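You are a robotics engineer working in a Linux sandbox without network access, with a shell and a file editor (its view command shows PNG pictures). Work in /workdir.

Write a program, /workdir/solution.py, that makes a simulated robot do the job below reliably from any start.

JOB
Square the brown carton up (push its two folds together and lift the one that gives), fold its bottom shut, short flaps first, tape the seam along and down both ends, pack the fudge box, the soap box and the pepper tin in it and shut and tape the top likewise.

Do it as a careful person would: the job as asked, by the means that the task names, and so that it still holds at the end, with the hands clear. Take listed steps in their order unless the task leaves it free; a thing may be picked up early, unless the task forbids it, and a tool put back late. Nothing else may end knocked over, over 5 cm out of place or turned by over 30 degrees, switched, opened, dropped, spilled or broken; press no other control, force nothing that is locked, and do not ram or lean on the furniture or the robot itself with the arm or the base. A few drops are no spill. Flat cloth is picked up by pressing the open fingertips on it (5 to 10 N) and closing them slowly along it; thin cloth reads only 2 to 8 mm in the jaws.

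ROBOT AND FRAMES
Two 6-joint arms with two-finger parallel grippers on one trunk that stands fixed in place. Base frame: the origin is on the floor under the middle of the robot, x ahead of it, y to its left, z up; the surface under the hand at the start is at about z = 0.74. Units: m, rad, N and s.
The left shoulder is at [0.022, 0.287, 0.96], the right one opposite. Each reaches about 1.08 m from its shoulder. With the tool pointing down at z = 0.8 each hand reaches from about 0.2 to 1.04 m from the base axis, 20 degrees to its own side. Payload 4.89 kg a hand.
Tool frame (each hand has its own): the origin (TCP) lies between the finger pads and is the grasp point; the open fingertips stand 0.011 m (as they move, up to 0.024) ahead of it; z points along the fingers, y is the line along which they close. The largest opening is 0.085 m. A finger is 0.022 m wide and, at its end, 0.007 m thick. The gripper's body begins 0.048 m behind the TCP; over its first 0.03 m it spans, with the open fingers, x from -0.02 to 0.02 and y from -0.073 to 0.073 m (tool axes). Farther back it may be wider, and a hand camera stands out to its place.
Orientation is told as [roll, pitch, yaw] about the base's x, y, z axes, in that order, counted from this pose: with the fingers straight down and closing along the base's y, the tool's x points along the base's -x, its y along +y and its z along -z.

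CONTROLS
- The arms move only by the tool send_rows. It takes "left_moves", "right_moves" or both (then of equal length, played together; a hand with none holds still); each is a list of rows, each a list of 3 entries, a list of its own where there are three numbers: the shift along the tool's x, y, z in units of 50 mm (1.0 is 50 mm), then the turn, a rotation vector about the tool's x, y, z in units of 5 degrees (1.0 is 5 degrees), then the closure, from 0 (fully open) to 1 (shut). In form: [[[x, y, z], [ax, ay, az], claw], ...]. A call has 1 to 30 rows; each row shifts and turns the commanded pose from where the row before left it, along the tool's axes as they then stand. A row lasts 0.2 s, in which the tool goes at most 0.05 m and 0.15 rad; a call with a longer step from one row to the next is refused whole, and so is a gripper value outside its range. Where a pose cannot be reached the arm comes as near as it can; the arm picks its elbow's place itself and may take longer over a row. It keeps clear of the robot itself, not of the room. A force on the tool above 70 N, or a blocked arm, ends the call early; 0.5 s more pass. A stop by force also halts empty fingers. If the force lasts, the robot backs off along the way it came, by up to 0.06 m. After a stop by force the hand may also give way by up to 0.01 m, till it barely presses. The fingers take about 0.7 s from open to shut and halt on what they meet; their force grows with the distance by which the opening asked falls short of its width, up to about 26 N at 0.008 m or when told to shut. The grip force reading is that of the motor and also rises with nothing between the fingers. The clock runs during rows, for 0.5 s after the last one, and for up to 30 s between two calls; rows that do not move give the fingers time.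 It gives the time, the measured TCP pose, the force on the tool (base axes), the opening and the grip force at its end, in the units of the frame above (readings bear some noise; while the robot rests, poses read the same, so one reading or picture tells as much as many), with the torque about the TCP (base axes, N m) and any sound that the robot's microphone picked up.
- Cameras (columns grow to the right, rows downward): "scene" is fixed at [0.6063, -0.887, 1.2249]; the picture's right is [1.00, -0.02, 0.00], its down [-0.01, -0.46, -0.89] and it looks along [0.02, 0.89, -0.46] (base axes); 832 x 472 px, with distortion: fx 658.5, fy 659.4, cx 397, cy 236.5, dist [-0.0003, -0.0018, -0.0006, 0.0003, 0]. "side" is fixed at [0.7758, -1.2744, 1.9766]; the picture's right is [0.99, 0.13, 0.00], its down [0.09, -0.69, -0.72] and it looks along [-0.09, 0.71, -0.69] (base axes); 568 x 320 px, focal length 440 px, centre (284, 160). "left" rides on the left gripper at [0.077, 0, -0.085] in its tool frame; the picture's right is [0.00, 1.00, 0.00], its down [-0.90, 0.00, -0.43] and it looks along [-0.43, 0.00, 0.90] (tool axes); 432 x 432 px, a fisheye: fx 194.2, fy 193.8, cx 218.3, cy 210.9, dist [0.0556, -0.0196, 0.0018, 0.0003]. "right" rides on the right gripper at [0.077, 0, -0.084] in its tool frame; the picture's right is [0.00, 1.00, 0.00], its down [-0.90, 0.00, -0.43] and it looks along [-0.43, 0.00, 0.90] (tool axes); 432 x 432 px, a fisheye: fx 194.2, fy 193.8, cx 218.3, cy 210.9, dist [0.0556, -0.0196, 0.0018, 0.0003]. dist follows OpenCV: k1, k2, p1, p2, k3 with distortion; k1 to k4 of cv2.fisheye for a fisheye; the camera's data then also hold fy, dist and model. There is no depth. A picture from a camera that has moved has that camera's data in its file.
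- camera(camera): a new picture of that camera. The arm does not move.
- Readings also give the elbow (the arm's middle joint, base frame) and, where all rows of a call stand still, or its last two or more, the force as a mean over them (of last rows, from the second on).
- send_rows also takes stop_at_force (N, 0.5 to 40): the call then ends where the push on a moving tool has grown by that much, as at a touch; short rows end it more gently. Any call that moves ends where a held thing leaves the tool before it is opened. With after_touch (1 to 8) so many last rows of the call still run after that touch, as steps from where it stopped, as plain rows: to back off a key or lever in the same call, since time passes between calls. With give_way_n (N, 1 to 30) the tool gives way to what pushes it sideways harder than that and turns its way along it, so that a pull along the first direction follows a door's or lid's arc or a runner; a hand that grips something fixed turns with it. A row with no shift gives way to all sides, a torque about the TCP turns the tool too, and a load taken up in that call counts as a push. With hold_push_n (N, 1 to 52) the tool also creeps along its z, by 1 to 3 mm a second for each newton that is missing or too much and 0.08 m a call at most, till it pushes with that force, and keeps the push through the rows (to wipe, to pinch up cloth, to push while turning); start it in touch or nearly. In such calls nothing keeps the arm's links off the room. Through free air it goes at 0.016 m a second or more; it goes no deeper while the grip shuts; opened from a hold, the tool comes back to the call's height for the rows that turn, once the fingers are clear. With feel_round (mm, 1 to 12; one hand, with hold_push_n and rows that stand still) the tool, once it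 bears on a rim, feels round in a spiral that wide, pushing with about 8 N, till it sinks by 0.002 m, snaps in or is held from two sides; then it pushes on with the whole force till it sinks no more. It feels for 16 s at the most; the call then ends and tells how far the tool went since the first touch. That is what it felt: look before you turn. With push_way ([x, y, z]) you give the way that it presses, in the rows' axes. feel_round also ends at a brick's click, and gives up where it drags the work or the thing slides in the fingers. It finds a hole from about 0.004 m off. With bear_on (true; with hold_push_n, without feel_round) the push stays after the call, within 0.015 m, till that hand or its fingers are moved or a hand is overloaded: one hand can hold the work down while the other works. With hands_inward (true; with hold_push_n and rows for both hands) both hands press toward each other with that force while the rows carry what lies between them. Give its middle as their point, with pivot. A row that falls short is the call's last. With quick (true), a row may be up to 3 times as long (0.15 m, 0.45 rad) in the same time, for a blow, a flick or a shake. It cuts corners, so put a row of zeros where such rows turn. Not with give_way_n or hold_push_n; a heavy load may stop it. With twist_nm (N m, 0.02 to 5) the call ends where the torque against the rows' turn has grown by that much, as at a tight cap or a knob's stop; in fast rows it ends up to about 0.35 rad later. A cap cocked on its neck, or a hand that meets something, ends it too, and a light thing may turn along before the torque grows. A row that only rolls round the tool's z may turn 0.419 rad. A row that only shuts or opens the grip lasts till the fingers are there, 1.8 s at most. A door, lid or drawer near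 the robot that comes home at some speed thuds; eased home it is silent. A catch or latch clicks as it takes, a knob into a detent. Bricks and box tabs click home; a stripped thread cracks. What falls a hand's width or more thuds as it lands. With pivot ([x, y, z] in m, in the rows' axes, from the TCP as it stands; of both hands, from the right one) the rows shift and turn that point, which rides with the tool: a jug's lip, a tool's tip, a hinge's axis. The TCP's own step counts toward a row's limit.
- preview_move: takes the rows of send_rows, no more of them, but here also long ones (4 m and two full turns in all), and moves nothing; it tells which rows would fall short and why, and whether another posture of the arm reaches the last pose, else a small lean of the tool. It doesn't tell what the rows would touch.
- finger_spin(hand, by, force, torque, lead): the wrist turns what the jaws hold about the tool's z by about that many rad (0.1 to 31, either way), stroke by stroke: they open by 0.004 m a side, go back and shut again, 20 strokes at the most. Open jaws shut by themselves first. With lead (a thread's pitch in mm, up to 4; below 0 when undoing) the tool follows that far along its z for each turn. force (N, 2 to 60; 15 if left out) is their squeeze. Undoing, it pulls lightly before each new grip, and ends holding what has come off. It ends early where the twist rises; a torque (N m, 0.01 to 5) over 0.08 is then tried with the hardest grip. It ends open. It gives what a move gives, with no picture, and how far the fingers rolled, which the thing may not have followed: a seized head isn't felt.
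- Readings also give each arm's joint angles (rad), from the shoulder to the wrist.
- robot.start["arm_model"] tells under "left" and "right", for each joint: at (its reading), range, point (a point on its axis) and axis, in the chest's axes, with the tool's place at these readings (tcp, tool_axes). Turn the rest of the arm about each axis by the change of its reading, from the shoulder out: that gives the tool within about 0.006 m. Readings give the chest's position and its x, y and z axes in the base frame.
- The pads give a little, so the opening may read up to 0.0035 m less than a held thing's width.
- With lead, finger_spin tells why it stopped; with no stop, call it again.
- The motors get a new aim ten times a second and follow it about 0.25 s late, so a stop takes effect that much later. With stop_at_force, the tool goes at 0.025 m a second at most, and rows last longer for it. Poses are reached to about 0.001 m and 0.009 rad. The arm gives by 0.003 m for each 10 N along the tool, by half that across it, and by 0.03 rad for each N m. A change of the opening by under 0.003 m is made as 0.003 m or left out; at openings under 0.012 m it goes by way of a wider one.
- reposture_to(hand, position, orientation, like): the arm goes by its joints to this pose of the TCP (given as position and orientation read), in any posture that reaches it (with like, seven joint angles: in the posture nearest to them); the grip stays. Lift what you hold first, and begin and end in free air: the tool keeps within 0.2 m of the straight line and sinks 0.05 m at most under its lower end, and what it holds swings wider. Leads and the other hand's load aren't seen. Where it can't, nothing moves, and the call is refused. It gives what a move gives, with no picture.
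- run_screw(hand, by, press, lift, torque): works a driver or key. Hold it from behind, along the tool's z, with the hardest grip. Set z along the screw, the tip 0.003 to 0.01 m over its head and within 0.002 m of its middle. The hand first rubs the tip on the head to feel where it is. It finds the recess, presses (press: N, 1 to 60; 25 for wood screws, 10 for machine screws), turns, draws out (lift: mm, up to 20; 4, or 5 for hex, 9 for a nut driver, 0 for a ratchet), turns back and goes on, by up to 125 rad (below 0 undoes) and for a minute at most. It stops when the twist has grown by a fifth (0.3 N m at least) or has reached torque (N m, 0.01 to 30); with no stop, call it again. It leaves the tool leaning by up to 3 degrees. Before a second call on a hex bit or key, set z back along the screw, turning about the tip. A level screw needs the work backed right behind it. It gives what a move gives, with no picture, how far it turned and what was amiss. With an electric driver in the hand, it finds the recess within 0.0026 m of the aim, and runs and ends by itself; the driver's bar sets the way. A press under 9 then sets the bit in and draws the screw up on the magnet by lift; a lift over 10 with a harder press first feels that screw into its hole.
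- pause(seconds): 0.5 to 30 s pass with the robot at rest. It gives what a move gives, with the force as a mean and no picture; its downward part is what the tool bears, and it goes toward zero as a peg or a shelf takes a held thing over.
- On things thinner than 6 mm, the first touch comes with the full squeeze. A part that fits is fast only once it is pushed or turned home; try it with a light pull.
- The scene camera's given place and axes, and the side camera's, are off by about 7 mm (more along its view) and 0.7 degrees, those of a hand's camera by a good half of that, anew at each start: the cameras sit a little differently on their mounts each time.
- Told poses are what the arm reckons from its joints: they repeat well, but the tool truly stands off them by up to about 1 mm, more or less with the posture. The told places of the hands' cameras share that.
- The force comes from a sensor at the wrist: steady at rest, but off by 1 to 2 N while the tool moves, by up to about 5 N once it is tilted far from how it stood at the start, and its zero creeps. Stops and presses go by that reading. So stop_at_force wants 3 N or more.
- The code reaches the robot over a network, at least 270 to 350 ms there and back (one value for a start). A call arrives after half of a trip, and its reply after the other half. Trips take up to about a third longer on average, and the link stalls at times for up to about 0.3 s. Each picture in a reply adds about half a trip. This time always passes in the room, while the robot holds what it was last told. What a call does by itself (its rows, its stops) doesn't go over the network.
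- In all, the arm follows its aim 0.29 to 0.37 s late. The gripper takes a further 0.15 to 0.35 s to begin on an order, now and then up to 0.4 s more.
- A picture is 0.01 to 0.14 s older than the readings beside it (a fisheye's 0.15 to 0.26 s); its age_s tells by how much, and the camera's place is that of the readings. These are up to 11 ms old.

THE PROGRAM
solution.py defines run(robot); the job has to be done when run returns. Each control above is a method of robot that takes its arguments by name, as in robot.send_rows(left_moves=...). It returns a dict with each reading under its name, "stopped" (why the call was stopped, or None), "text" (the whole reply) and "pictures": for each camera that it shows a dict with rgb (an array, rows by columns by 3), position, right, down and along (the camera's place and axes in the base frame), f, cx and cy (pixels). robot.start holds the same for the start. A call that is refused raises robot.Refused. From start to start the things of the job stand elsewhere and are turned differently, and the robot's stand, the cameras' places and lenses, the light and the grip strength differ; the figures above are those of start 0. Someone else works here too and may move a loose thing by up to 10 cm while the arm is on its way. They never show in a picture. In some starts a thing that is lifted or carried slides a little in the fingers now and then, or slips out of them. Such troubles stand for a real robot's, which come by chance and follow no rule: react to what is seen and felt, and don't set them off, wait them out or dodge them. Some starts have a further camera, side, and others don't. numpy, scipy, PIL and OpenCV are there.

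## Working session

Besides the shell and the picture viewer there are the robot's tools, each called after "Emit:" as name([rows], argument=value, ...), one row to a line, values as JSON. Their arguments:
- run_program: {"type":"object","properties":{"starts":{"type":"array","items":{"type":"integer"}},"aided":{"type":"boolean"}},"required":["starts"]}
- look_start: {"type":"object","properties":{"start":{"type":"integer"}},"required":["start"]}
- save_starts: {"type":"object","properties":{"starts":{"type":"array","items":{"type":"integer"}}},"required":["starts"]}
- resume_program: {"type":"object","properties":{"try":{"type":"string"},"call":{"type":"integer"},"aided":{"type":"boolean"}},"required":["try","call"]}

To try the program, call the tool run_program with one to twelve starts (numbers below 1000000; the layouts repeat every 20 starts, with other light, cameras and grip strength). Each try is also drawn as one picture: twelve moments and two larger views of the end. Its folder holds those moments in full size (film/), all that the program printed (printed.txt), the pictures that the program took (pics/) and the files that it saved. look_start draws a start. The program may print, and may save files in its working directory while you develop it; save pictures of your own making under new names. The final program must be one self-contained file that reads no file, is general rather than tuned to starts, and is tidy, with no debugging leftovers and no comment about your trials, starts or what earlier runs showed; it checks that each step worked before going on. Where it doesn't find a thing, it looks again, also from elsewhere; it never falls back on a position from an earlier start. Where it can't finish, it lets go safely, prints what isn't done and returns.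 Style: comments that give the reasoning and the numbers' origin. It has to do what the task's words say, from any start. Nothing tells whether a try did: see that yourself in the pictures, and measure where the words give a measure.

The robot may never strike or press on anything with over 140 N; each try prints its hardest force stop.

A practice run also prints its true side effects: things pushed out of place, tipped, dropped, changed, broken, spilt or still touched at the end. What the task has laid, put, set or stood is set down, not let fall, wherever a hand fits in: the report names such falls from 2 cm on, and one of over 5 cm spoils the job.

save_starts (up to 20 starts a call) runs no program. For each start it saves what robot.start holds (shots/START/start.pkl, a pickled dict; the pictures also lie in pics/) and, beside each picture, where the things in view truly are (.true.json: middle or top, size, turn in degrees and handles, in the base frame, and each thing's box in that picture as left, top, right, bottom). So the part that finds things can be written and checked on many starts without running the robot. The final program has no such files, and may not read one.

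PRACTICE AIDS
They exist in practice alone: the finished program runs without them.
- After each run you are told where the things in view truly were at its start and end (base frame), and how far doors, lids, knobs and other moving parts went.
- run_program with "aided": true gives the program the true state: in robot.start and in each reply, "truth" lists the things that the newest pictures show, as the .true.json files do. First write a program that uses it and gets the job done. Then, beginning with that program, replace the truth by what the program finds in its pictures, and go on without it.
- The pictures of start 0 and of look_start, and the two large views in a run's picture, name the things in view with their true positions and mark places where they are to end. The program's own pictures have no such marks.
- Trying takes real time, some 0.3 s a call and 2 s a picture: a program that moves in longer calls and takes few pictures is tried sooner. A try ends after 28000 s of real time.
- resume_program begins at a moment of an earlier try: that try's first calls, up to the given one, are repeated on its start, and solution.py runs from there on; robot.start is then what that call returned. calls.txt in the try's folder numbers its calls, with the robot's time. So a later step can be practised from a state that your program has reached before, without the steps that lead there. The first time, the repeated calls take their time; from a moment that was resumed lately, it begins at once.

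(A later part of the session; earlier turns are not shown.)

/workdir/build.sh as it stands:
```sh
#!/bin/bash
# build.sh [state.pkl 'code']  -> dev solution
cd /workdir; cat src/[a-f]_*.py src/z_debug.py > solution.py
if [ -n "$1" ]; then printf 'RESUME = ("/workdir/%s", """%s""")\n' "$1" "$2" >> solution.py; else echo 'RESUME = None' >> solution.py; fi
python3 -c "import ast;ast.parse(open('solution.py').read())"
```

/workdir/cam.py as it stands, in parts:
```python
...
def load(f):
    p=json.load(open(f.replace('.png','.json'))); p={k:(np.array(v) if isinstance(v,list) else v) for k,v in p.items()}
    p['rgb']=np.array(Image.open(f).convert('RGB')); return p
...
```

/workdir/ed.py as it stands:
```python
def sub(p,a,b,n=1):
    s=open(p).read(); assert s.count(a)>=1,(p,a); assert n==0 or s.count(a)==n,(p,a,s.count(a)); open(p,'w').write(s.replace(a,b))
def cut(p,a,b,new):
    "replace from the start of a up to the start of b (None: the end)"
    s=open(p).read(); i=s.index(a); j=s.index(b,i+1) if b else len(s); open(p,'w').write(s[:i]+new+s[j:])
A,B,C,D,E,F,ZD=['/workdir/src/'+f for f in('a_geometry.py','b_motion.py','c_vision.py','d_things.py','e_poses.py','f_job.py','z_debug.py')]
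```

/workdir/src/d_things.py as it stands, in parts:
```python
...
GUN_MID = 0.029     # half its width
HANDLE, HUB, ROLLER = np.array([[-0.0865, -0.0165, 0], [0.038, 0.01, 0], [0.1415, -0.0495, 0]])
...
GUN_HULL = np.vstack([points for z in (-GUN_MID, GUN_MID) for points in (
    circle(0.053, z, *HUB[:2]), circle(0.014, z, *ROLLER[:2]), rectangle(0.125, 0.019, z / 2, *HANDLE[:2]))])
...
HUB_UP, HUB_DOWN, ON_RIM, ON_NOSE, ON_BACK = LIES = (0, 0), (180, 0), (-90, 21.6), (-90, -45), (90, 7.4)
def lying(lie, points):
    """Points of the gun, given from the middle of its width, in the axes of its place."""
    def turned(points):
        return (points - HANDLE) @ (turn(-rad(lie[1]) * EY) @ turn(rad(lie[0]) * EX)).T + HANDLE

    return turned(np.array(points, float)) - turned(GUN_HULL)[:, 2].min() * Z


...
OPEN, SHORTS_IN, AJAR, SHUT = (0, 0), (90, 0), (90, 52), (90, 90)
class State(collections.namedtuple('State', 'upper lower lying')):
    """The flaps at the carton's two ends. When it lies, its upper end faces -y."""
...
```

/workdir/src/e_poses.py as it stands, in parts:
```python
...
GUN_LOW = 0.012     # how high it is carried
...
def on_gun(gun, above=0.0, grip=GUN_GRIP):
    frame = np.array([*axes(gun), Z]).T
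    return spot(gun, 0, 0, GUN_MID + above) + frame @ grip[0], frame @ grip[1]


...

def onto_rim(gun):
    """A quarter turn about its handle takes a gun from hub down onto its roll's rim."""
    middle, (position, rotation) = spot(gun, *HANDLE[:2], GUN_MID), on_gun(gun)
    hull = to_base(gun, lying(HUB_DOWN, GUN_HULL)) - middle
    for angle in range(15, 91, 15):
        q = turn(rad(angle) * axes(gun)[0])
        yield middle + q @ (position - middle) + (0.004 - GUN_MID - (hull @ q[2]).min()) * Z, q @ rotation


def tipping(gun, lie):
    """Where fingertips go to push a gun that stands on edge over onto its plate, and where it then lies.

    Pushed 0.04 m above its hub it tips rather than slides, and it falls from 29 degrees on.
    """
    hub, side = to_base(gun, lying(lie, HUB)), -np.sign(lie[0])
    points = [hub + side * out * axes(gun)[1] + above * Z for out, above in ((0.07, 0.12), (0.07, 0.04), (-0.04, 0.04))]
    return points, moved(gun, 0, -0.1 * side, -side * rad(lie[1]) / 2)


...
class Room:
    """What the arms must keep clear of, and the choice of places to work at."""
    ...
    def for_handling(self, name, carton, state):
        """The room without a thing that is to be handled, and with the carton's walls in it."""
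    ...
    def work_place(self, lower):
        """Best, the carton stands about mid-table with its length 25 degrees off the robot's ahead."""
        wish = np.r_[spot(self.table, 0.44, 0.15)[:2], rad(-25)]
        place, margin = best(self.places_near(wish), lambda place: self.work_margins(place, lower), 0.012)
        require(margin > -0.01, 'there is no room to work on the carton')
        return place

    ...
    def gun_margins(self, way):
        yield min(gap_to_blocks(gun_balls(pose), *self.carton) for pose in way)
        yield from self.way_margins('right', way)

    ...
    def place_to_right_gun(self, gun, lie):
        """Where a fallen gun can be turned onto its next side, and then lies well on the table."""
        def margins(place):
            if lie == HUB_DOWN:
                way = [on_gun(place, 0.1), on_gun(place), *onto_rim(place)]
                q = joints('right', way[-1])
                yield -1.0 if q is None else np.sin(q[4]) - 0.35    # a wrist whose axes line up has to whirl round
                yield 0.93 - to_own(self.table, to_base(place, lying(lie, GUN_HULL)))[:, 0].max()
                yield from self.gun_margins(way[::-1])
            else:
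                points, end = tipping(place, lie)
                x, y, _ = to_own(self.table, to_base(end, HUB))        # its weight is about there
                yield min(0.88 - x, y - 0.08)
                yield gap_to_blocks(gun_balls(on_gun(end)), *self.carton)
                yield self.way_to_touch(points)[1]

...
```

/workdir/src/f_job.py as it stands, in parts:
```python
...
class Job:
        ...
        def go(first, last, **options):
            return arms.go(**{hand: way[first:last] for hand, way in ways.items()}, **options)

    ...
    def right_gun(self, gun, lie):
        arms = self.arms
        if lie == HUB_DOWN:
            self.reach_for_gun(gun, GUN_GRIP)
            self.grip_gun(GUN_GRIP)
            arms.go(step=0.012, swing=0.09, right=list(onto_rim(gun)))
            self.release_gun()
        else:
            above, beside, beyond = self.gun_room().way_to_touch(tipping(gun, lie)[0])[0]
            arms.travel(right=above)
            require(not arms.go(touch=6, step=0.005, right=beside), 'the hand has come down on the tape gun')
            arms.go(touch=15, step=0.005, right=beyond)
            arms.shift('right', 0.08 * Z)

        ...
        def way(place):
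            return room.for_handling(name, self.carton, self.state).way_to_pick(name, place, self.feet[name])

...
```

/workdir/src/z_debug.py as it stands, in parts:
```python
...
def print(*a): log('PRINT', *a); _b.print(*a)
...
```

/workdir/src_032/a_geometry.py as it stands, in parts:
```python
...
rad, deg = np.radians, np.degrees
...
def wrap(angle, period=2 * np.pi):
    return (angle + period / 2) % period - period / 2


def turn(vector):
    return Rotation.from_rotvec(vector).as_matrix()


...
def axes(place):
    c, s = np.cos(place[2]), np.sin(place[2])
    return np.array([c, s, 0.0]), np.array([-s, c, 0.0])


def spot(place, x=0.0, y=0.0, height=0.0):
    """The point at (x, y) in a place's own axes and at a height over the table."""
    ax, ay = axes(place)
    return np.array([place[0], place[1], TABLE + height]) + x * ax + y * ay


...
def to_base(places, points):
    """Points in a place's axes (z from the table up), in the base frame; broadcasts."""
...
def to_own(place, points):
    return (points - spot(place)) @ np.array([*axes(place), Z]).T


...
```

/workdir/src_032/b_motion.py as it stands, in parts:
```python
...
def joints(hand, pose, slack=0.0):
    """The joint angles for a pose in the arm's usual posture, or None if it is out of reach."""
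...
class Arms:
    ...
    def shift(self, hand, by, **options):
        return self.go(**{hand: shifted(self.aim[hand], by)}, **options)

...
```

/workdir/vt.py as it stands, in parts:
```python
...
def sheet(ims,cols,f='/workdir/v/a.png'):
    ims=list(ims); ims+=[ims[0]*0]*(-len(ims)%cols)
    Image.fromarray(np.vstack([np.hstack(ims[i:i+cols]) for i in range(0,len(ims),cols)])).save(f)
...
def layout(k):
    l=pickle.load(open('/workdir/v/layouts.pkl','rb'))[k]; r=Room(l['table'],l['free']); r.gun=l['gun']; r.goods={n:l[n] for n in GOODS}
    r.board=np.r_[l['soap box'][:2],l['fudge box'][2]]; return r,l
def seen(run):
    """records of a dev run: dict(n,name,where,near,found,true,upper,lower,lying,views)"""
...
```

```bash
cd /workdir && grep -n "slip\|snap\|PRINT\|taped\|n4[0-9] at\|>> tape\|FAILED" runs/032_start119/log.txt | cut -c1-170; ls runs/032_start119 runs/032_start119/film | head -60; cat runs/032_start119/printed.txt | tail
```

```text
24: 245 103 >> tape
31: 299 131 check_gun<take_gun<tape slip 0.52/50 [ 2.1  3.5 -4.1] true dz dx [ 7. -1.  0.]
33: 305 134 check_gun<tape slip 0.57/46 [ 1.3  3.8 -4.3] true dz dx [ 7. -0. -0.]
35: 309 137 check_gun<land<lay_tape<tape slip 0.55/46 [ 3.1  3.  -3.8] true dz dx [ 8. -1. -1.]
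43: 330 149 check_gun<land<lay_tape<tape slip 0.54/46 [ 2.4  3.3 -3.7] true dz dx [ 7. -0. -1.]
60: 374 168    roll -108 60 n47 at [-106.   -2.   65.] F [0.4 2.1 9.9] FL [-0. -0. -0.] 1
64: 395 182 check_gun<land<lay_tape<tape slip 0.51/46 [ 5.4  0.1 -1.7] true dz dx [ 7.  0. -0.]
73: 411 191    roll -126 -8 n47 at [-134.   -1.  -12.] F [-6.4  1.7  2.1] FL [-1. -0. 16.] 0
74: 413 192    roll -125 -9 n44 at [-133.   -1.  -11.] F [-5.2  1.3  1.5] FL [-1.  0. 16.] 0
75: 413 193   ! move_roller<roll<lay_tape<tape ['heard: snap']
76: 414 193    roll -124 -9 n41 at [-132.   -2.  -10.] F [-9.7  0.2  4.5] FL [ 1. -0. 16.] 0
78: 416 194    roll -155 -9 n41 at [-157.   -1.   -8.] F [0.2 1.9 2.4] FL [ 1. -0. 16.] 0
80: 433 202 check_gun<put_gun_back<spy_gun<return_gu slip 0.59/46 [ 2.3  3.5 -3.2] true dz dx [ 7. -0.  0.]
84: 468 216 taped [1. 1. 1.]
105: 633 294 check_goods<pack slip 0.53/64 [1.4 0.7 0.1] true dz dx [1. 2. 0.]
113: 684 319 check_goods<pack slip 0.74/59 [ 0.2 -0.  -0.6] true dz dx [-0.  2.  1.]
121: 727 337 PRINT pack, try 1: the hand has come down on the pepper tin
127: 772 360 check_goods<pack slip 0.53/32 [ 4.5 -4.3  1.2] true dz dx [ 0.  1. -1.]
139: 867 396 >> tape
146: 924 426 check_gun<take_gun<tape slip 0.58/44 [-0.5 -0.6  0.7] true dz dx [ 2. -0. -1.]
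148: 929 429 check_gun<tape slip 0.55/44 [-1.3 -0.4  0.8] true dz dx [ 1. -0. -0.]
150: 934 432 check_gun<land<lay_tape<tape slip 0.58/44 [-0.5 -0.6  1. ] true dz dx [ 1. -1. -0.]
154: 939 436   ! move_roller<roll<lay_tape<tape ['heard: snap, rip']
160: 955 445 check_gun<land<lay_tape<tape slip 0.58/44 [-0.6 -0.8  1.3] true dz dx [ 1. -0. -0.]
176: 996 463    roll -108 57 n47 at [-103.   -1.   63.] F [ 0.3  1.7 10.3] FL [-0. -0. -1.] 0
180:1018 477 check_gun<land<lay_tape<tape slip 0.52/48 [ 2.6 -2.9  2.8] true dz dx [ 1. -1. -0.]
187:1028 484   ! move_roller<roll<lay_tape<tape ['heard: snap, rip']
190:1034 486    roll -126 -8 n47 at [-132.   -0.  -12.] F [-5.9  1.9  0.7] FL [-1.  1. 16.] 0
191:1035 487    roll -125 -9 n44 at [-131.   -1.  -11.] F [-9.2  0.9  3. ] FL [ 0.  0. 16.] 0
192:1036 488    roll -126 -9 n41 at [-132.   -1.  -10.] F [-10.7   2.2   4.7] FL [ 1. -0. 16.] 0
196:1041 491 PRINT tape, try 1: the roller is caught
199:1047 495   ! move_roller<leave_seam<put_gun_back<free ['heard: snap']
201:1059 500 check_gun<put_gun_back<free_hands slip 0.55/46 [ 1.4 -0.4  2.5] true dz dx [ 2.  1. -0.]
203:1088 510 >> tape
210:1141 539 check_gun<take_gun<tape slip 0.59/44 [-1.5  0.9  1.7] true dz dx [-0.  2. -1.]
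212:1146 542 check_gun<tape slip 0.56/44 [-1.9  1.5  1.7] true dz dx [-1.  2. -1.]
214:1150 545 check_gun<land<lay_tape<tape slip 0.57/44 [-1.9  1.   2.1] true dz dx [ 0.  2. -0.]
218:1155 549   ! move_roller<roll<lay_tape<tape ['heard: rip, snap, rip']
224:1170 558 check_gun<land<lay_tape<tape slip 0.62/44 [-2.3  1.2  2.2] true dz dx [-0.  2. -0.]
239:1211 575    roll -108 62 n47 at [-103.    2.   64.] F [1.3 2.  9.3] FL [-0.  0. -1.] 1
243:1234 590 check_gun<land<lay_tape<tape slip 0.52/48 [ 1.8 -0.9  3.6] true dz dx [-1.  2. -0.]
249:1243 596   ! move_roller<roll<lay_tape<tape ['heard: snap, rip']
252:1249 598    roll -127 -8 n47 at [-133.    2.  -16.] F [-4.7  2.3  1.2] FL [-2. -0. 16.] 0
253:1250 599    roll -126 -9 n44 at [-132.    1.  -14.] F [-7.8  2.4  2.9] FL [-2. -0. 16.] 0
254:1252 600    roll -127 -9 n41 at [-133.    1.  -14.] F [-10.2   2.    5.1] FL [-0.  0. 15.] 0
258:1256 603 PRINT tape, try 2: the roller is caught
261:1262 607   ! move_roller<leave_seam<put_gun_back<free ['heard: snap']
263:1275 612 check_gun<put_gun_back<free_hands slip 0.58/46 [4.  6.5 2.7] true dz dx [4. 8. 0.]
265:1303 622 >> tape
272:1354 650 check_gun<take_gun<tape slip 0.59/44 [-0.8 -0.8  1. ] true dz dx [ 0.  0. -1.]
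274:1359 653 check_gun<tape slip 0.54/44 [-1.7  1.2  0.4] true dz dx [ 1.  0. -1.]
276:1364 656 check_gun<land<lay_tape<tape slip 0.57/44 [-0.9 -0.6  1.3] true dz dx [-0. -0. -0.]
280:1368 660   ! move_roller<roll<lay_tape<tape ['heard: rip, snap, rip']
286:1384 669 check_gun<land<lay_tape<tape slip 0.61/44 [-2.4  0.1  1.3] true dz dx [ 0.  0. -0.]
301:1424 686    roll -108 62 n47 at [-104.    1.   64.] F [-0.5  2.  10.5] FL [-1.  0. -0.] 1
305:1447 701 check_gun<land<lay_tape<tape slip 0.50/48 [ 1.6 -1.8  2.9] true dz dx [ 0.  1. -0.]
311:1456 707   ! move_roller<roll<lay_tape<tape ['heard: snap, rip']
314:1462 709    roll -128 -8 n47 at [-133.    0.  -17.] F [-5.9  2.6  0.8] FL [-1.  2. 16.] 0
315:1464 710    roll -127 -9 n44 at [-132.   -0.  -16.] F [-7.8  2.5  2.4] FL [-1.  2. 16.] 0
316:1465 711    roll -127 -9 n41 at [-133.   -1.  -15.] F [-10.9   3.1   5.6] FL [ 1.  1. 16.] 0
319:1468 713 PRINT tape, try 3: the roller is caught
322:1474 717   ! move_roller<leave_seam<put_gun_back<free ['heard: snap']
324:1486 722 check_gun<put_gun_back<free_hands slip 0.52/46 [0.3 0.  2.3] true dz dx [-0.  1.  0.]
326:1516 732 FAILED Trouble('the roller is caught') 
runs/032_start119:
calls.txt
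film
film.png
log.txt
pics
printed.txt
seen.pkl
solution.py
state_0.pkl
state_103.pkl
state_117.pkl
state_15.pkl
state_193.pkl
state_216.pkl
state_259.pkl
state_277.pkl
state_302.pkl
state_327.pkl
state_337.pkl
state_340.pkl
state_368.pkl
state_382.pkl
state_396.pkl
state_412.pkl
state_491.pkl
state_510.pkl
state_525.pkl
state_57.pkl
state_603.pkl
state_622.pkl
state_636.pkl
state_713.pkl
state_75.pkl
state_89.pkl

runs/032_start119/film:
00_0s.png
01_48s.png
02_99s.png
03_153s.png
04_226s.png
05_366s.png
06_508s.png
07_791s.png
08_929s.png
09_1088s.png
10_1339s.png
11_1517s.png
pack, try 1: the hand has come down on the pepper tin
tape, try 1: the roller is caught
tape, try 2: the roller is caught
tape, try 3: the roller is caught
FAILED Trouble('the roller is caught')
```

```bash
cd /workdir && cat > t41.py <<'E'
from vt import *
R=[r for r in seen('032_start119') if 495<r['n']<530]
for r in R: print(r['n'],r['name'],r['where'],r['files'])
ims=[np.array(Image.open(f).convert('RGB')) for r in R if r['name']=='carton' for f in r['files']]
sheet([cv2.resize(i,None,fx=1.5,fy=1.5) for i in ims[:4]],2)
E
python3 t41.py
```

```text
500 slip red tape gun check_gun<put_gun_back<free_hands ['/workdir/runs/032_start119/pics/553_right.png']
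514 carton find_carton<tape ['/workdir/runs/032_start119/pics/567_left.png', '/workdir/runs/032_start119/pics/568_right.png']
525 carton tape ['/workdir/runs/032_start119/pics/578_left.png', '/workdir/runs/032_start119/pics/579_right.png']
525 carton tape ['/workdir/runs/032_start119/pics/578_left.png', '/workdir/runs/032_start119/pics/579_right.png']
528 gun spy_gun<take_gun<tape ['/workdir/runs/032_start119/pics/582_right.png']
```

View /workdir/runs/032_start119/film/11_1517s.png

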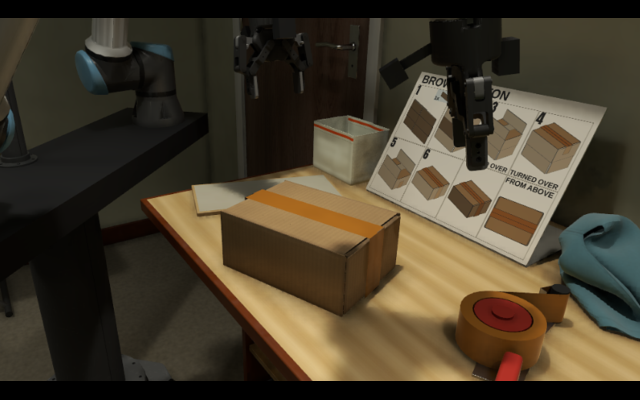

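View /workdir/v/a.png

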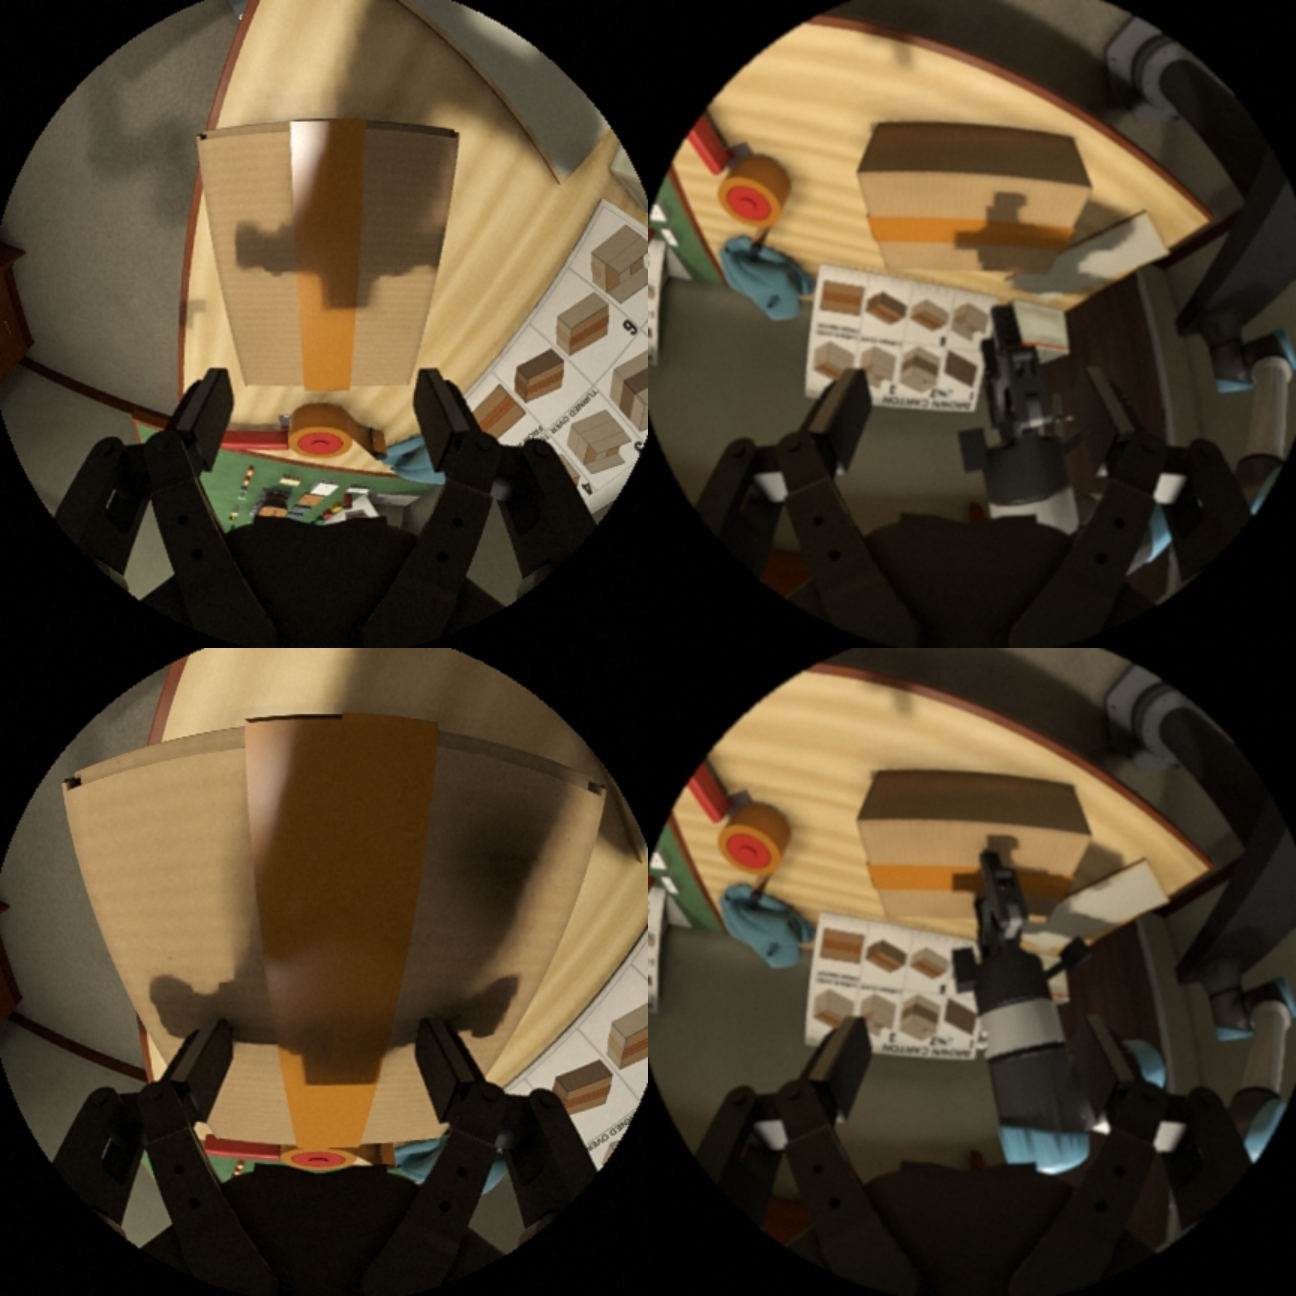

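```bash
cd /workdir && ./build.sh runs/029_start17/state_414.pkl 'self.gun_astray = True; self.slips = {}; self.roller = None; self.attempt(self.return_gun, hands=["right"], tries=2)'
```

```text
(no output)
```

Emit:
resume_program(try="029_start17", call=414, aided=true)

```text
start 17: the program ran to its end; ended at 1070 s after 95 calls; force stops 0; side effects: tape gun on the floor; picture: runs/044_start17/film.png
truly, at the start (base frame, m): brown carton middle [0.647, -0.104, 0.742], turned -39.0 degrees; fudge box middle [0.404, 0.011, 0.767], turned -41.0 degrees; brown carton inside top [0.619, -0.139, 0.828], turned -39.0 degrees; soap box middle [0.476, 0.095, 0.766], turned -41.0 degrees; pepper tin middle [0.548, 0.178, 0.768], turned -41.0 degrees; open gear bag middle [0.654, 0.35, 0.794]; brown carton back bottom flap middle [0.72, -0.284, 0.752], turned to 0.0 degrees (shut 90.0, open 0.0); brown carton front bottom flap middle [0.588, -0.177, 0.742], turned to 0.0 degrees (shut 90.0, open 0.0); brown carton right bottom flap middle [0.75, -0.303, 0.745], turned to -0.0 degrees (shut 90.0, open 0.0); brown carton left bottom flap middle [0.563, -0.152, 0.749], turned to 0.0 degrees (shut 90.0, open 0.0); brown carton back wall middle [0.779, -0.211, 0.752], turned to 178.0 degrees (shut 90.0, open 0.0); carton leaflet middle [0.901, 0.126, 0.873], turned -40.0 degrees; brown carton right wall middle [0.807, -0.233, 0.745], turned to 2.0 degrees (shut 90.0, open 0.0); brown carton left wall middle [0.62, -0.082, 0.749], turned to 2.0 degrees (shut 90.0, open 0.0); narrow board middle [0.476, 0.095, 0.744], turned -41.0 degrees; brown carton left top flap middle [0.677, -0.012, 0.749], turned to 0.0 degrees (shut 90.0, open 0.0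)
truly, at the end (base frame, m): brown carton middle [0.561, -0.198, 0.876], turned -26.0 degrees; fudge box middle [0.404, 0.011, 0.767], turned -41.0 degrees; brown carton inside top [0.599, -0.12, 0.921], turned -26.0 degrees; soap box middle [0.476, 0.095, 0.766], turned -41.0 degrees; pepper tin middle [0.548, 0.178, 0.768], turned -41.0 degrees; brown carton back bottom flap middle [0.623, -0.083, 0.927], turned to 90.3 degrees (shut 90.0, open 0.0); brown carton back wall middle [0.642, -0.044, 0.876], turned to 91.6 degrees (shut 90.0, open 0.0); brown carton right bottom flap middle [0.672, -0.155, 0.921], turned to 93.5 degrees (shut 90.0, open 0.0); brown carton left bottom flap middle [0.53, -0.087, 0.923], turned to 90.1 degrees (shut 90.0, open 0.0); brown carton front bottom flap middle [0.58, -0.159, 0.927], turned to 90.2 degrees (shut 90.0, open 0.0); brown carton right wall middle [0.711, -0.175, 0.876], turned to 88.4 degrees (shut 90.0, open 0.0); brown carton left wall middle [0.492, -0.067, 0.876], turned to 88.4 degrees (shut 90.0, open 0.0); brown carton back top flap middle [0.641, -0.045, 0.783], turned to 1.3 degrees (shut 90.0, open 0.0); brown carton right top flap middle [0.71, -0.175, 0.787], turned to 0.8 degrees (shut 90.0, open 0.0); brown carton left top flap middle [0.492, -0.067, 0.787], turned to 0.0 degrees (shut 90.0, open 0.0); brown carton front top flap middle [0.561, -0.198, 0.783], turned to 0.4 degrees (shut 90.0, open 0.0)
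truly, parts that move: brown carton back bottom flap turns from 90 (shut) to 0 (open) degrees: 0 at the start, 0 to 90.3 on the way, 90.3 at the end; brown carton front bottom flap turns from 90 (shut) to 0 (open) degrees: 0 at the start, 0 to 90.2 on the way, 90.2 at the end; brown carton right bottom flap turns from 90 (shut) to 0 (open) degrees: -0 at the start, -0 to 93.5 on the way, 93.5 at the end; brown carton left bottom flap turns from 90 (shut) to 0 (open) degrees: 0 at the start, 0 to 90.1 on the way, 90.1 at the end; brown carton back wall turns from 90 (shut) to 0 (open) degrees: 178 at the start, 91.6 to 178 on the way, 91.6 at the end; brown carton right wall turns from 90 (shut) to 0 (open) degrees: 2 at the start, 2 to 88.4 on the way, 88.4 at the end; brown carton left wall turns from 90 (shut) to 0 (open) degrees: 2 at the start, 2 to 88.4 on the way, 88.4 at the end; brown carton left top flap turns from 90 (shut) to 0 (open) degrees: 0 at the start, 0 to 0 on the way, 0 at the end
return gun, try 1: the tape gun is not found
return gun, try 2: the tape gun is not found
FAILED Trouble('the tape gun is not found')
```

```bash
cd /workdir && cut -c1-200 runs/044_start17/log.txt
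```

```text
 832 414 >> recover_gun
 842 420 fallen gun ((180, 0), np.True_) [0.892 0.106] -144 err [-2 31 2.8] z 0.767
 842 420 >> drag_gun
 852 423   ! drag_gun<recover_gun<spy_gun<return_gun ['touch']
 878 434 fallen gun ((180, 0), np.True_) [0.802 0.122] -150 err [-2 36 -1.6] z 0.767
 878 434 >> move_gun
 922 449 fallen gun ((180, 0), np.True_) [0.778 0.137] 33 err [-5 31 2.1] z 0.767
 922 449 >> right_gun
 953 459   ! look<seek_gun<recover_gun<spy_gun<return ['heard: thud']
 960 463 fallen gun ((90, 7.4), np.False_) [ 0.506 -0.037] -177 err [-287 45 147.3] z 0.819
 974 469 fallen gun ((-90, -45), np.False_) [ 0.889 -0.217] -61 err [-83 -326 -97.0] z 0.819
 988 475 fallen gun ((90, 7.4), np.False_) [0.886 0.187] 95 err [152 3 58.9] z 0.819
1003 481 fallen gun ((-90, -45), np.False_) [0.11  0.266] 73 err [-430 522 37.2] z 0.819
1003 481 PRINT return gun, try 1: the tape gun is not found
1008 483 >> recover_gun
1022 489 fallen gun ((-90, -45), np.False_) [ 0.73  -0.253] -102 err [-232 -262 -138.1] z 0.819
1036 495 fallen gun ((-90, -45), np.False_) [ 0.781 -0.235] -108 err [-181 -277 -143.9] z 0.819
1050 501 fallen gun ((-90, -45), np.False_) [ 0.616 -0.279] -87 err [-341 -216 -123.0] z 0.819
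1065 507 fallen gun ((-90, 21.6), np.False_) [ 0.198 -0.043] -175 err [-540 221 149.5] z 0.819
1065 507 PRINT return gun, try 2: the tape gun is not found
1070 509 FAILED Trouble('the tape gun is not found') 
```

View /workdir/runs/044_start17/film.png

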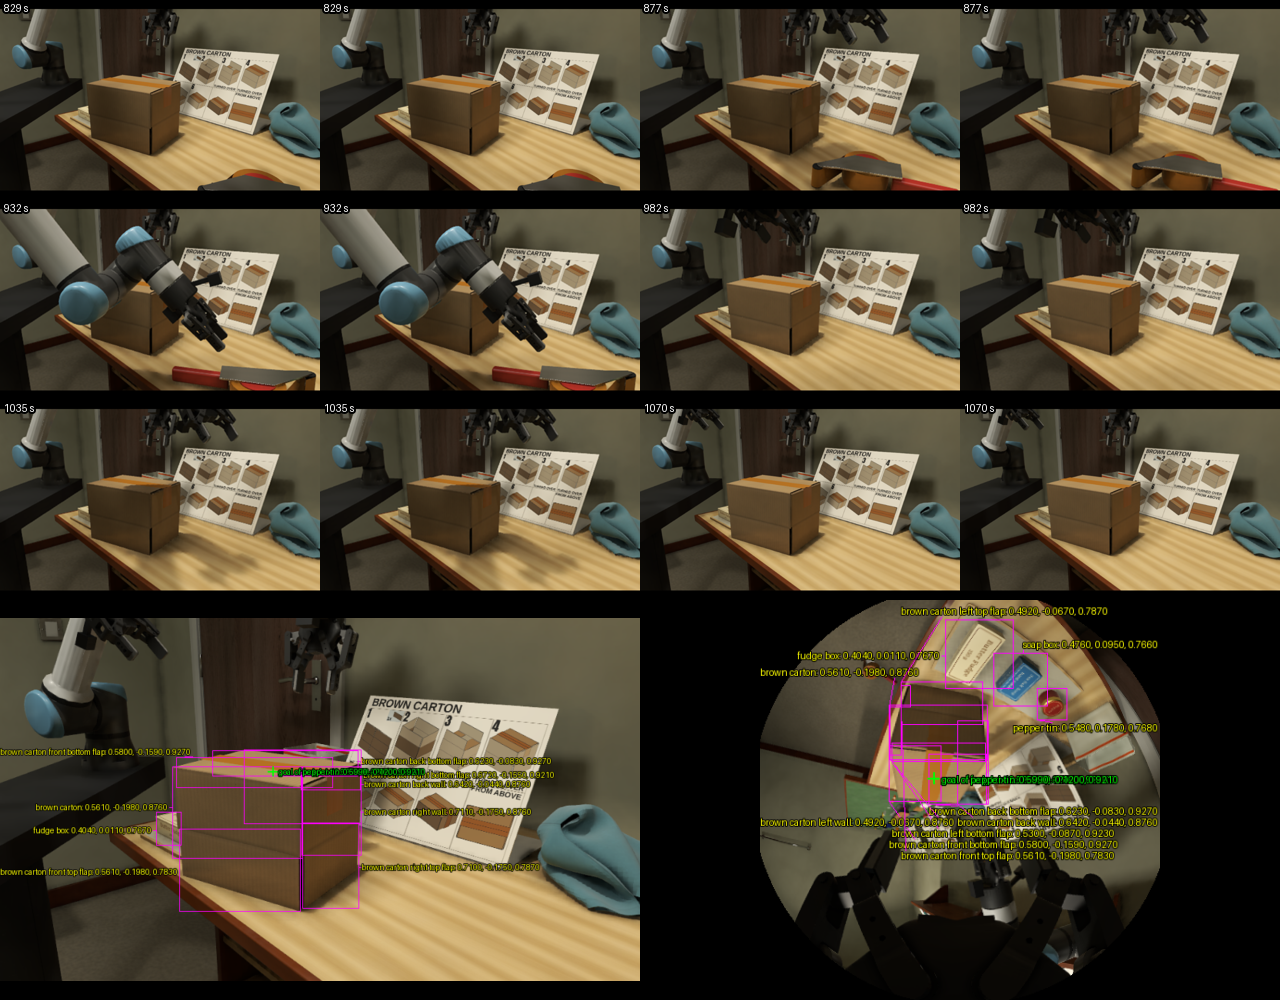

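```bash
cd /workdir && sed -n '449,464p' runs/044_start17/calls.txt | cut -c1-220; ls runs/044_start17/pics | sed -n '1,200p' | tr '\n' ' '; cat src/b_motion.py
```

```text
449 922.8 s camera
450 932.0 s send_rows
451 933.6 s send_rows
452 937.2 s send_rows
453 938.9 s send_rows
454 943.7 s send_rows
455 945.4 s send_rows
456 947.5 s send_rows
457 948.9 s send_rows
458 952.6 s send_rows
459 953.9 s pause
460 954.3 s camera
461 958.6 s send_rows
462 959.9 s pause
463 960.2 s camera
464 966.3 s send_rows
469_right.json 469_right.png 472_right.json 472_right.png 483_right.json 483_right.png 487_right.json 487_right.png 499_right.json 499_right.png 502_right.json 502_right.png 514_right.json 514_right.png 517_right.json 517_right.png 520_right.json 520_right.png 523_right.json 523_right.png 527_right.json 527_right.png 530_right.json 530_right.png 533_right.json 533_right.png 536_right.json 536_right.png 541_right.json 541_right.png 544_right.json 544_right.png 547_right.json 547_right.png 551_right.json 551_right.png 554_right.json 554_right.png 557_right.json 557_right.png 560_right.json 560_right.png 563_right.json 563_right.png 

# ---------------------------------------------------------------- kinematics
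# The lengths and joint ranges are those of robot.start['arm_model'], in closed form.

UPPER_ARM, FOREARM, WRIST_ASIDE, WRIST_AHEAD, HAND = 0.425, 0.392, 0.134, 0.1, 0.2421
SHOULDER = {'left': np.array([0.06, 0.42, 0.96]), 'right': np.array([0.06, -0.42, 0.96])}
JOINT_MIN = np.array([-2.967, -1.658, 0.035, -1.152, -2.967, -3.054])
JOINT_MAX = np.array([2.967, 1.955, 2.862, 4.765, 2.967, 3.054])
CAMERA = np.array([0.077, 0, -0.085])       # in the tool frame


def links(hand, q):
    """The tool's pose, the four joints from the elbow out, and the axes of the arm's plane."""
    s = SIDE[hand]
    out, aside = axes((0, 0, s * q[0]))
    aside = s * aside

    def tilted(angle):
        return np.sin(angle) * out + np.cos(angle) * Z

    elbow = SHOULDER[hand] + UPPER_ARM * tilted(q[1])
    wrist1 = elbow + FOREARM * tilted(q[1] + q[2])
    pitch = q[1] + q[2] - q[3]
    ahead = tilted(pitch + np.pi / 2)
    wrist2 = wrist1 + WRIST_ASIDE * aside
    wrist3 = wrist2 + WRIST_AHEAD * ahead
    z = np.sin(q[4]) * tilted(pitch + np.pi) + np.cos(q[4]) * aside
    x = -ahead * np.cos(q[5]) - s * np.cross(z, ahead) * np.sin(q[5])
    return (wrist3 + HAND * z, np.c_[x, np.cross(z, x), z]), (elbow, wrist1, wrist2, wrist3), aside


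def joints(hand, pose, slack=0.0):
    """The joint angles for a pose in the arm's usual posture, or None if it is out of reach."""
    s, (x, _, z) = SIDE[hand], pose[1].T
    v = pose[0] - HAND * z - SHOULDER[hand]
    if norm(v[:2]) < WRIST_ASIDE + 0.05:
        return None
    heading = np.arctan2(v[1], v[0]) - s * np.arcsin(WRIST_ASIDE / norm(v[:2]))
    out, aside = axes((0, 0, heading))
    pitch = np.arctan2(-z @ out, -z[2])
    ahead = np.cos(pitch) * out - np.sin(pitch) * Z
    v = v - WRIST_AHEAD * ahead
    cosine = ((v @ out) ** 2 + v[2] ** 2 - UPPER_ARM ** 2 - FOREARM ** 2) / (2 * UPPER_ARM * FOREARM)
    if abs(cosine) > 1 + slack:
        return None
    q2 = np.arccos(np.clip(cosine, -1, 1))
    q1 = np.arctan2(v @ out, v[2]) - np.arctan2(FOREARM * np.sin(q2), UPPER_ARM + FOREARM * cosine)
    q = np.array([s * heading, q1, q2, q1 + q2 - pitch, np.arccos(s * z @ aside),
                  np.arctan2(-s * np.cross(z, ahead) @ x, -ahead @ x)])
    return q if np.all((q > JOINT_MIN - slack) & (q < JOINT_MAX + slack)) else None


def unbroken(hand, poses):
    """Whether the arm can go through some poses without unwinding its last joint on the way."""
    angles = [joints(hand, pose) for pose in poses]
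    return all(q is not None for q in angles) and np.abs(np.diff(angles, axis=0)).max() < np.pi


def balls(hand, q):
    """The arm, the gripper's body and its camera as rows of x, y, z and radius."""
    (p, r), (elbow, wrist1, wrist2, wrist3), aside = links(hand, q)
    rods = [(SHOULDER[hand] + 0.138 * aside, elbow + 0.138 * aside, 0.06, 6), (elbow + 0.07 * aside, elbow, 0.06, 2),
            (elbow, wrist1, 0.045, 9), (wrist1 - 0.02 * aside, wrist2, 0.047, 4), (wrist2, wrist3, 0.047, 3),
            (wrist3 - 0.02 * r[:, 2], p - 0.11 * r[:, 2], 0.045, 5), (p + r @ CAMERA, p + r @ CAMERA, 0.025, 1),
            (p + r @ [0, -0.045, -0.06], p + r @ [0, 0.045, -0.06], 0.025, 3)]
    return np.vstack([np.c_[np.linspace(a, b, n), np.full(n, radius)] for a, b, radius, n in rods])


def fingers(pose):
    """The fingers (shut, unless the pose tells their closure) and the block opposite the camera, as balls."""
    half = 0.0425 * (1 - (pose[2] if len(pose) > 2 else 1))
    parts = np.array([[0, s * (half + out), z, radius] for s in (-1, 1) for out, z, radius
                      in ((0.002, 0.009, 0.011), (0.008, -0.015, 0.011), (0.012, -0.035, 0.018))]
                     + [[-0.038, 0, -0.1, 0.018]])
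    return np.c_[pose[0] + parts[:, :3] @ pose[1].T, parts[:, 3]]


def gap(a, b):
    return (norm(a[:, None, :3] - b[None, :, :3]) - a[:, None, 3] - b[None, :, 3]).min()


def gap_to_blocks(body, place, blocks):
    """From some balls to blocks, given by two corners in a place's axes."""
    p = to_own(place, body[:, :3])[:, None]
    low, high = np.array(blocks, float).transpose(1, 0, 2)
    return (norm(np.maximum(np.maximum(low - p, p - high), 0)) - body[:, 3:]).min()


def between(a, b, share):
    return a[0] + (b[0] - a[0]) * share, a[1] @ turn(rotvec(a[1].T @ b[1]) * share)


def shifted(pose, by):
    return (pose[0] + by,) + tuple(pose[1:])


def apart(a, b, step, swing):
    """How many rows it takes from one pose to another."""
    return max(norm(b[0] - a[0]) / step, norm(rotvec(a[1].T @ b[1])) / swing)


# -------------------------------------------------------------------- motion
# A waypoint is (position, rotation) or (position, rotation, closure).

class Arms:
    def __init__(self, robot):
        self.robot, self.reply = robot, robot.start
        self.aim = {hand: self.pose(hand) for hand in HANDS}
        self.closure = {hand: 0.0 for hand in HANDS}
        self.heard = ''

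    def pose(self, hand):
        angles = self.reply[hand + '_orientation']
        return (np.array(self.reply[hand + '_position'], float),
                Rotation.from_euler('xyz', angles).as_matrix() @ np.diag([-1.0, 1, -1]))

    def force(self, hand):
        return np.array(self.reply[hand + '_ft_force'], float)

    def opening(self, hand):
        return self.reply[hand + '_opening']

    def rest(self, seconds=0.5):
        self.reply = self.robot.pause(seconds=seconds)

    def send(self, paths, touch):
        call = {'stop_at_force': touch} if touch else {}
        for hand, path in paths.items():
            rows = call[hand + '_moves'] = []
            for point in path:
                p, r = self.aim[hand]
                self.aim[hand] = tuple(point[:2])
                self.closure[hand] = float(point[2]) if len(point) > 2 else self.closure[hand]
                rows.append([(r.T @ (point[0] - p) / 0.05).tolist(), (deg(rotvec(r.T @ point[1])) / 5).tolist(),
                             self.closure[hand]])
        try:
            self.reply = self.robot.send_rows(**call)
        except self.robot.Refused as refusal:
            raise Trouble(f'a move is refused ({refusal})')
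        self.heard += ' '.join(line for line in self.reply['text'].split('\n') if 'heard' in line)
        return self.reply['stopped'] or 'out of reach' * ('out of reach' in self.reply['text'])

    def play(self, paths, touch=None):
        """Sends waypoints, one row each. With touch (N), tells whether something was touched."""
        count, done, halts = max(map(len, paths.values())), 0, 0
        while done < count:
            part, before = {hand: path[done:done + 30] for hand, path in paths.items()}, dict(self.aim)
            try:
                stopped = self.send(part, touch)
            except Trouble:
                self.aim = before
                raise
            if not stopped:
                done += 30
                continue
            # A stop makes the measured pose the commanded one, in both arms.
            self.aim.update({hand: self.pose(hand) for hand in (HANDS if self.reply['stopped'] else paths)})
            if 'left the tool' not in stopped:
                require(touch and self.reply['stopped'] and 'limit' not in stopped, f'a move ended early ({stopped})')
                return True
            halts += 1
            if halts > 6 or any(f'{hand} hand' in stopped and self.closure[hand] == 1 for hand in HANDS):
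                raise Lost('what the hand held has left it')
            # Open fingers have merely left some card. Both arms take up their aims, and so their push, again.
            done += int(np.argmin(sum(np.array([apart(self.aim[hand], point, 0.05, 0.15) for point in path])
                                      for hand, path in part.items())))
            paths = {hand: paths.get(hand, [before[hand]] * count) for hand in HANDS}
        return False

    def go(self, step=0.04, swing=0.13, touch=None, **routes):
        """Straight lines through waypoints, both hands in time with each other."""
        routes = {hand: route if isinstance(route, list) else [route] for hand, route in routes.items()}
        here, paths = dict(self.aim), {hand: [] for hand in routes}
        for k in range(max(map(len, routes.values()))):
            there = {hand: route[min(k, len(route) - 1)] for hand, route in routes.items()}
            n = int(max(apart(here[hand], there[hand], step, swing) for hand in routes)) + 1
            for hand in routes:
                paths[hand] += [between(here[hand], there[hand], (i + 1) / n) + tuple(there[hand][2:])
                                for i in range(n)]
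            here = there
        return self.play(paths, touch)

    def shift(self, hand, by, **options):
        return self.go(**{hand: shifted(self.aim[hand], by)}, **options)

    def grip(self, hand, closure):
        self.play({hand: [self.aim[hand] + (closure,)]})

    def travel(self, step=0.04, swing=0.13, **goals):
        """Goes joint by joint, so that the last joint turns the way round that its range allows."""
        ends = {hand: (joints(hand, self.aim[hand], 0.1), joints(hand, goal)) for hand, goal in goals.items()}
        require(all(q is not None for pair in ends.values() for q in pair), 'a place is out of reach')
        n, over = 2, 2.0
        while over > 1:
            paths = {hand: [links(hand, q)[0] + tuple(goals[hand][2:]) for q in np.linspace(*pair, n + 1)]
                     for hand, pair in ends.items()}
            over = max(apart(a, b, step, swing) for path in paths.values() for a, b in zip(path, path[1:]))
            n = max(n + 1, int(n * over))
        for path in paths.values():
            floor = min(path[0][0][2], path[-1][0][2])      # turning joints would let the hand dip
            path[:] = [shifted(pose, max(0, floor - pose[0][2]) * Z) for pose in path]
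        poses = [{**self.aim, **dict(zip(paths, step))} for step in zip(*paths.values())]
        angles = ([(hand, joints(hand, pose[hand])) for hand in HANDS] for pose in poses)
        gaps = [gap(*(balls(*arm) for arm in arms)) for arms in angles if all(q is not None for _, q in arms)]
        require(min(gaps, default=1) >= min([0.015] + gaps[:1]), 'the arms would meet')
        self.play({hand: path[1:] for hand, path in paths.items()})
```

```bash
cd /workdir && python3 - <<'E'
from ed import *
cut(E,'def onto_rim(gun):','def tipping','''def onto_nose(gun):
    """From hub down onto its roll's rim and its roller. Let fall onto these two wheels, it would roll away."""
    middle, (position, rotation) = spot(gun, *HANDLE[:2], GUN_MID), on_gun(gun)
    hull = to_base(gun, lying(HUB_DOWN, GUN_HULL)) - middle
    x, y = axes(gun)
    for part in np.linspace(0, 1, 7)[1:]:
        q = turn(-rad(ON_NOSE[1]) * part * y) @ turn(rad(90) * part * x)
        yield middle + q @ (position - middle) + (0.004 - GUN_MID - (hull @ q[2]).min()) * Z, q @ rotation


''')
sub(E,'*onto_rim(place)','*onto_nose(place)')
sub(F,'''            arms.go(step=0.012, swing=0.09, right=list(onto_rim(gun)))
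''','''            arms.go(step=0.012, swing=0.09, right=list(onto_nose(gun)))
            arms.shift('right', -GUN_LOW * Z, touch=4, step=0.002)
''')
E
cat > t40.py <<'E'
from vt import *
st=pickle.load(open(sorted(glob.glob('runs/043_start17/state_*.pkl'))[-1],'rb'))
room=Room(None); room.__dict__.update(st['room']); state=State(*st['state'])
rooms=[room.for_handling('tape gun',st['carton'],state)]
for k in range(0,20,3):
    r,l=layout(k); c=r.work_place(OPEN); rooms.append(r.for_handling('tape gun',c,State(SHUT,OPEN,False)))
for r in rooms:
  for x,y,yaw in ((0.80,0.122,-150),(0.8,0.18,90)):
    g=np.r_[spot(r.table,x,y)[:2],r.table[2]+rad(yaw)]
    p=r.place_to_right_gun(g,HUB_DOWN); way=[on_gun(p,0.1),on_gun(p),*onto_nose(p)]
    p2=r.place_to_right_gun(p,ON_NOSE)
    print(to_own(r.table,spot(p))[:2],round(deg(wrap(p[2]-r.table[2]))),'m %.3f'%min(r.gun_margins(way)),joints('right',way[-1]), 'tip',to_own(r.table,spot(p2))[:2],round(deg(wrap(p2[2]-r.table[2]))))
E
python3 t40.py
```

```text
[0.72 0.14] 105 m 0.003 [-0.36   1.291  0.278  0.68   0.917  2.644] tip [0.72 0.14] 105
[0.78 0.18] 90 m 0.010 [-0.385  1.27   0.347  0.877  0.744  2.864] tip [0.78 0.18] 90
[0.76 0.14] 105 m 0.004 [-0.442  1.28   0.295  0.649  0.982  2.582] tip [0.76 0.14] 105
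[0.8  0.18] 90 m 0.027 [-0.459  1.177  0.525  0.907  0.796  2.787] tip [0.8  0.18] 90
[0.7  0.14] 105 m 0.006 [-0.315  1.278  0.31   0.721  0.882  2.681] tip [0.7  0.14] 105
[0.76 0.18] 90 m 0.014 [-0.34   1.249  0.397  0.944  0.714  2.915] tip [0.76 0.18] 90
[0.8   0.122] -150 m 0.013 [-0.446  0.655  1.487  1.122  1.873  2.005] tip [0.8   0.122] -150
[0.82 0.22] 90 m 0.010 [-1.12   0.201  2.292  1.798  0.709  2.925] tip [0.8  0.22] 90
[0.78 0.14] 105 m 0.006 [-0.368  1.275  0.312  0.695  0.921  2.641] tip [0.78 0.14] 105
[0.8  0.18] 90 m 0.017 [-0.374  1.097  0.698  1.066  0.735  2.88 ] tip [0.8  0.18] 90
[0.72 0.14] 105 m 0.021 [-0.285  1.206  0.459  0.816  0.857  2.71 ] tip [0.72 0.14] 105
[0.8  0.18] 90 m 0.008 [-0.322  1.277  0.345  0.939  0.7    2.941] tip [0.8  0.18] 90
[0.76 0.14] 90 m 0.007 [-0.452  1.282  0.315  0.816  0.781  2.807] tip [0.76 0.14] 90
[0.76 0.14] 90 m 0.007 [-0.452  1.282  0.315  0.816  0.781  2.807] tip [0.76 0.14] 90
[0.78 0.14] 105 m 0.016 [-0.301  1.23   0.408  0.783  0.867  2.698] tip [0.78 0.14] 105
[0.8  0.18] 90 m 0.009 [-0.305  1.073  0.759  1.167  0.689  2.964] tip [0.8  0.18] 90
```

```bash
cd /workdir && ./build.sh runs/029_start17/state_414.pkl 'self.gun_astray = True; self.slips = {}; self.roller = None; self.attempt(self.return_gun, hands=["right"], tries=1)'
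```

```text
(no output)
```

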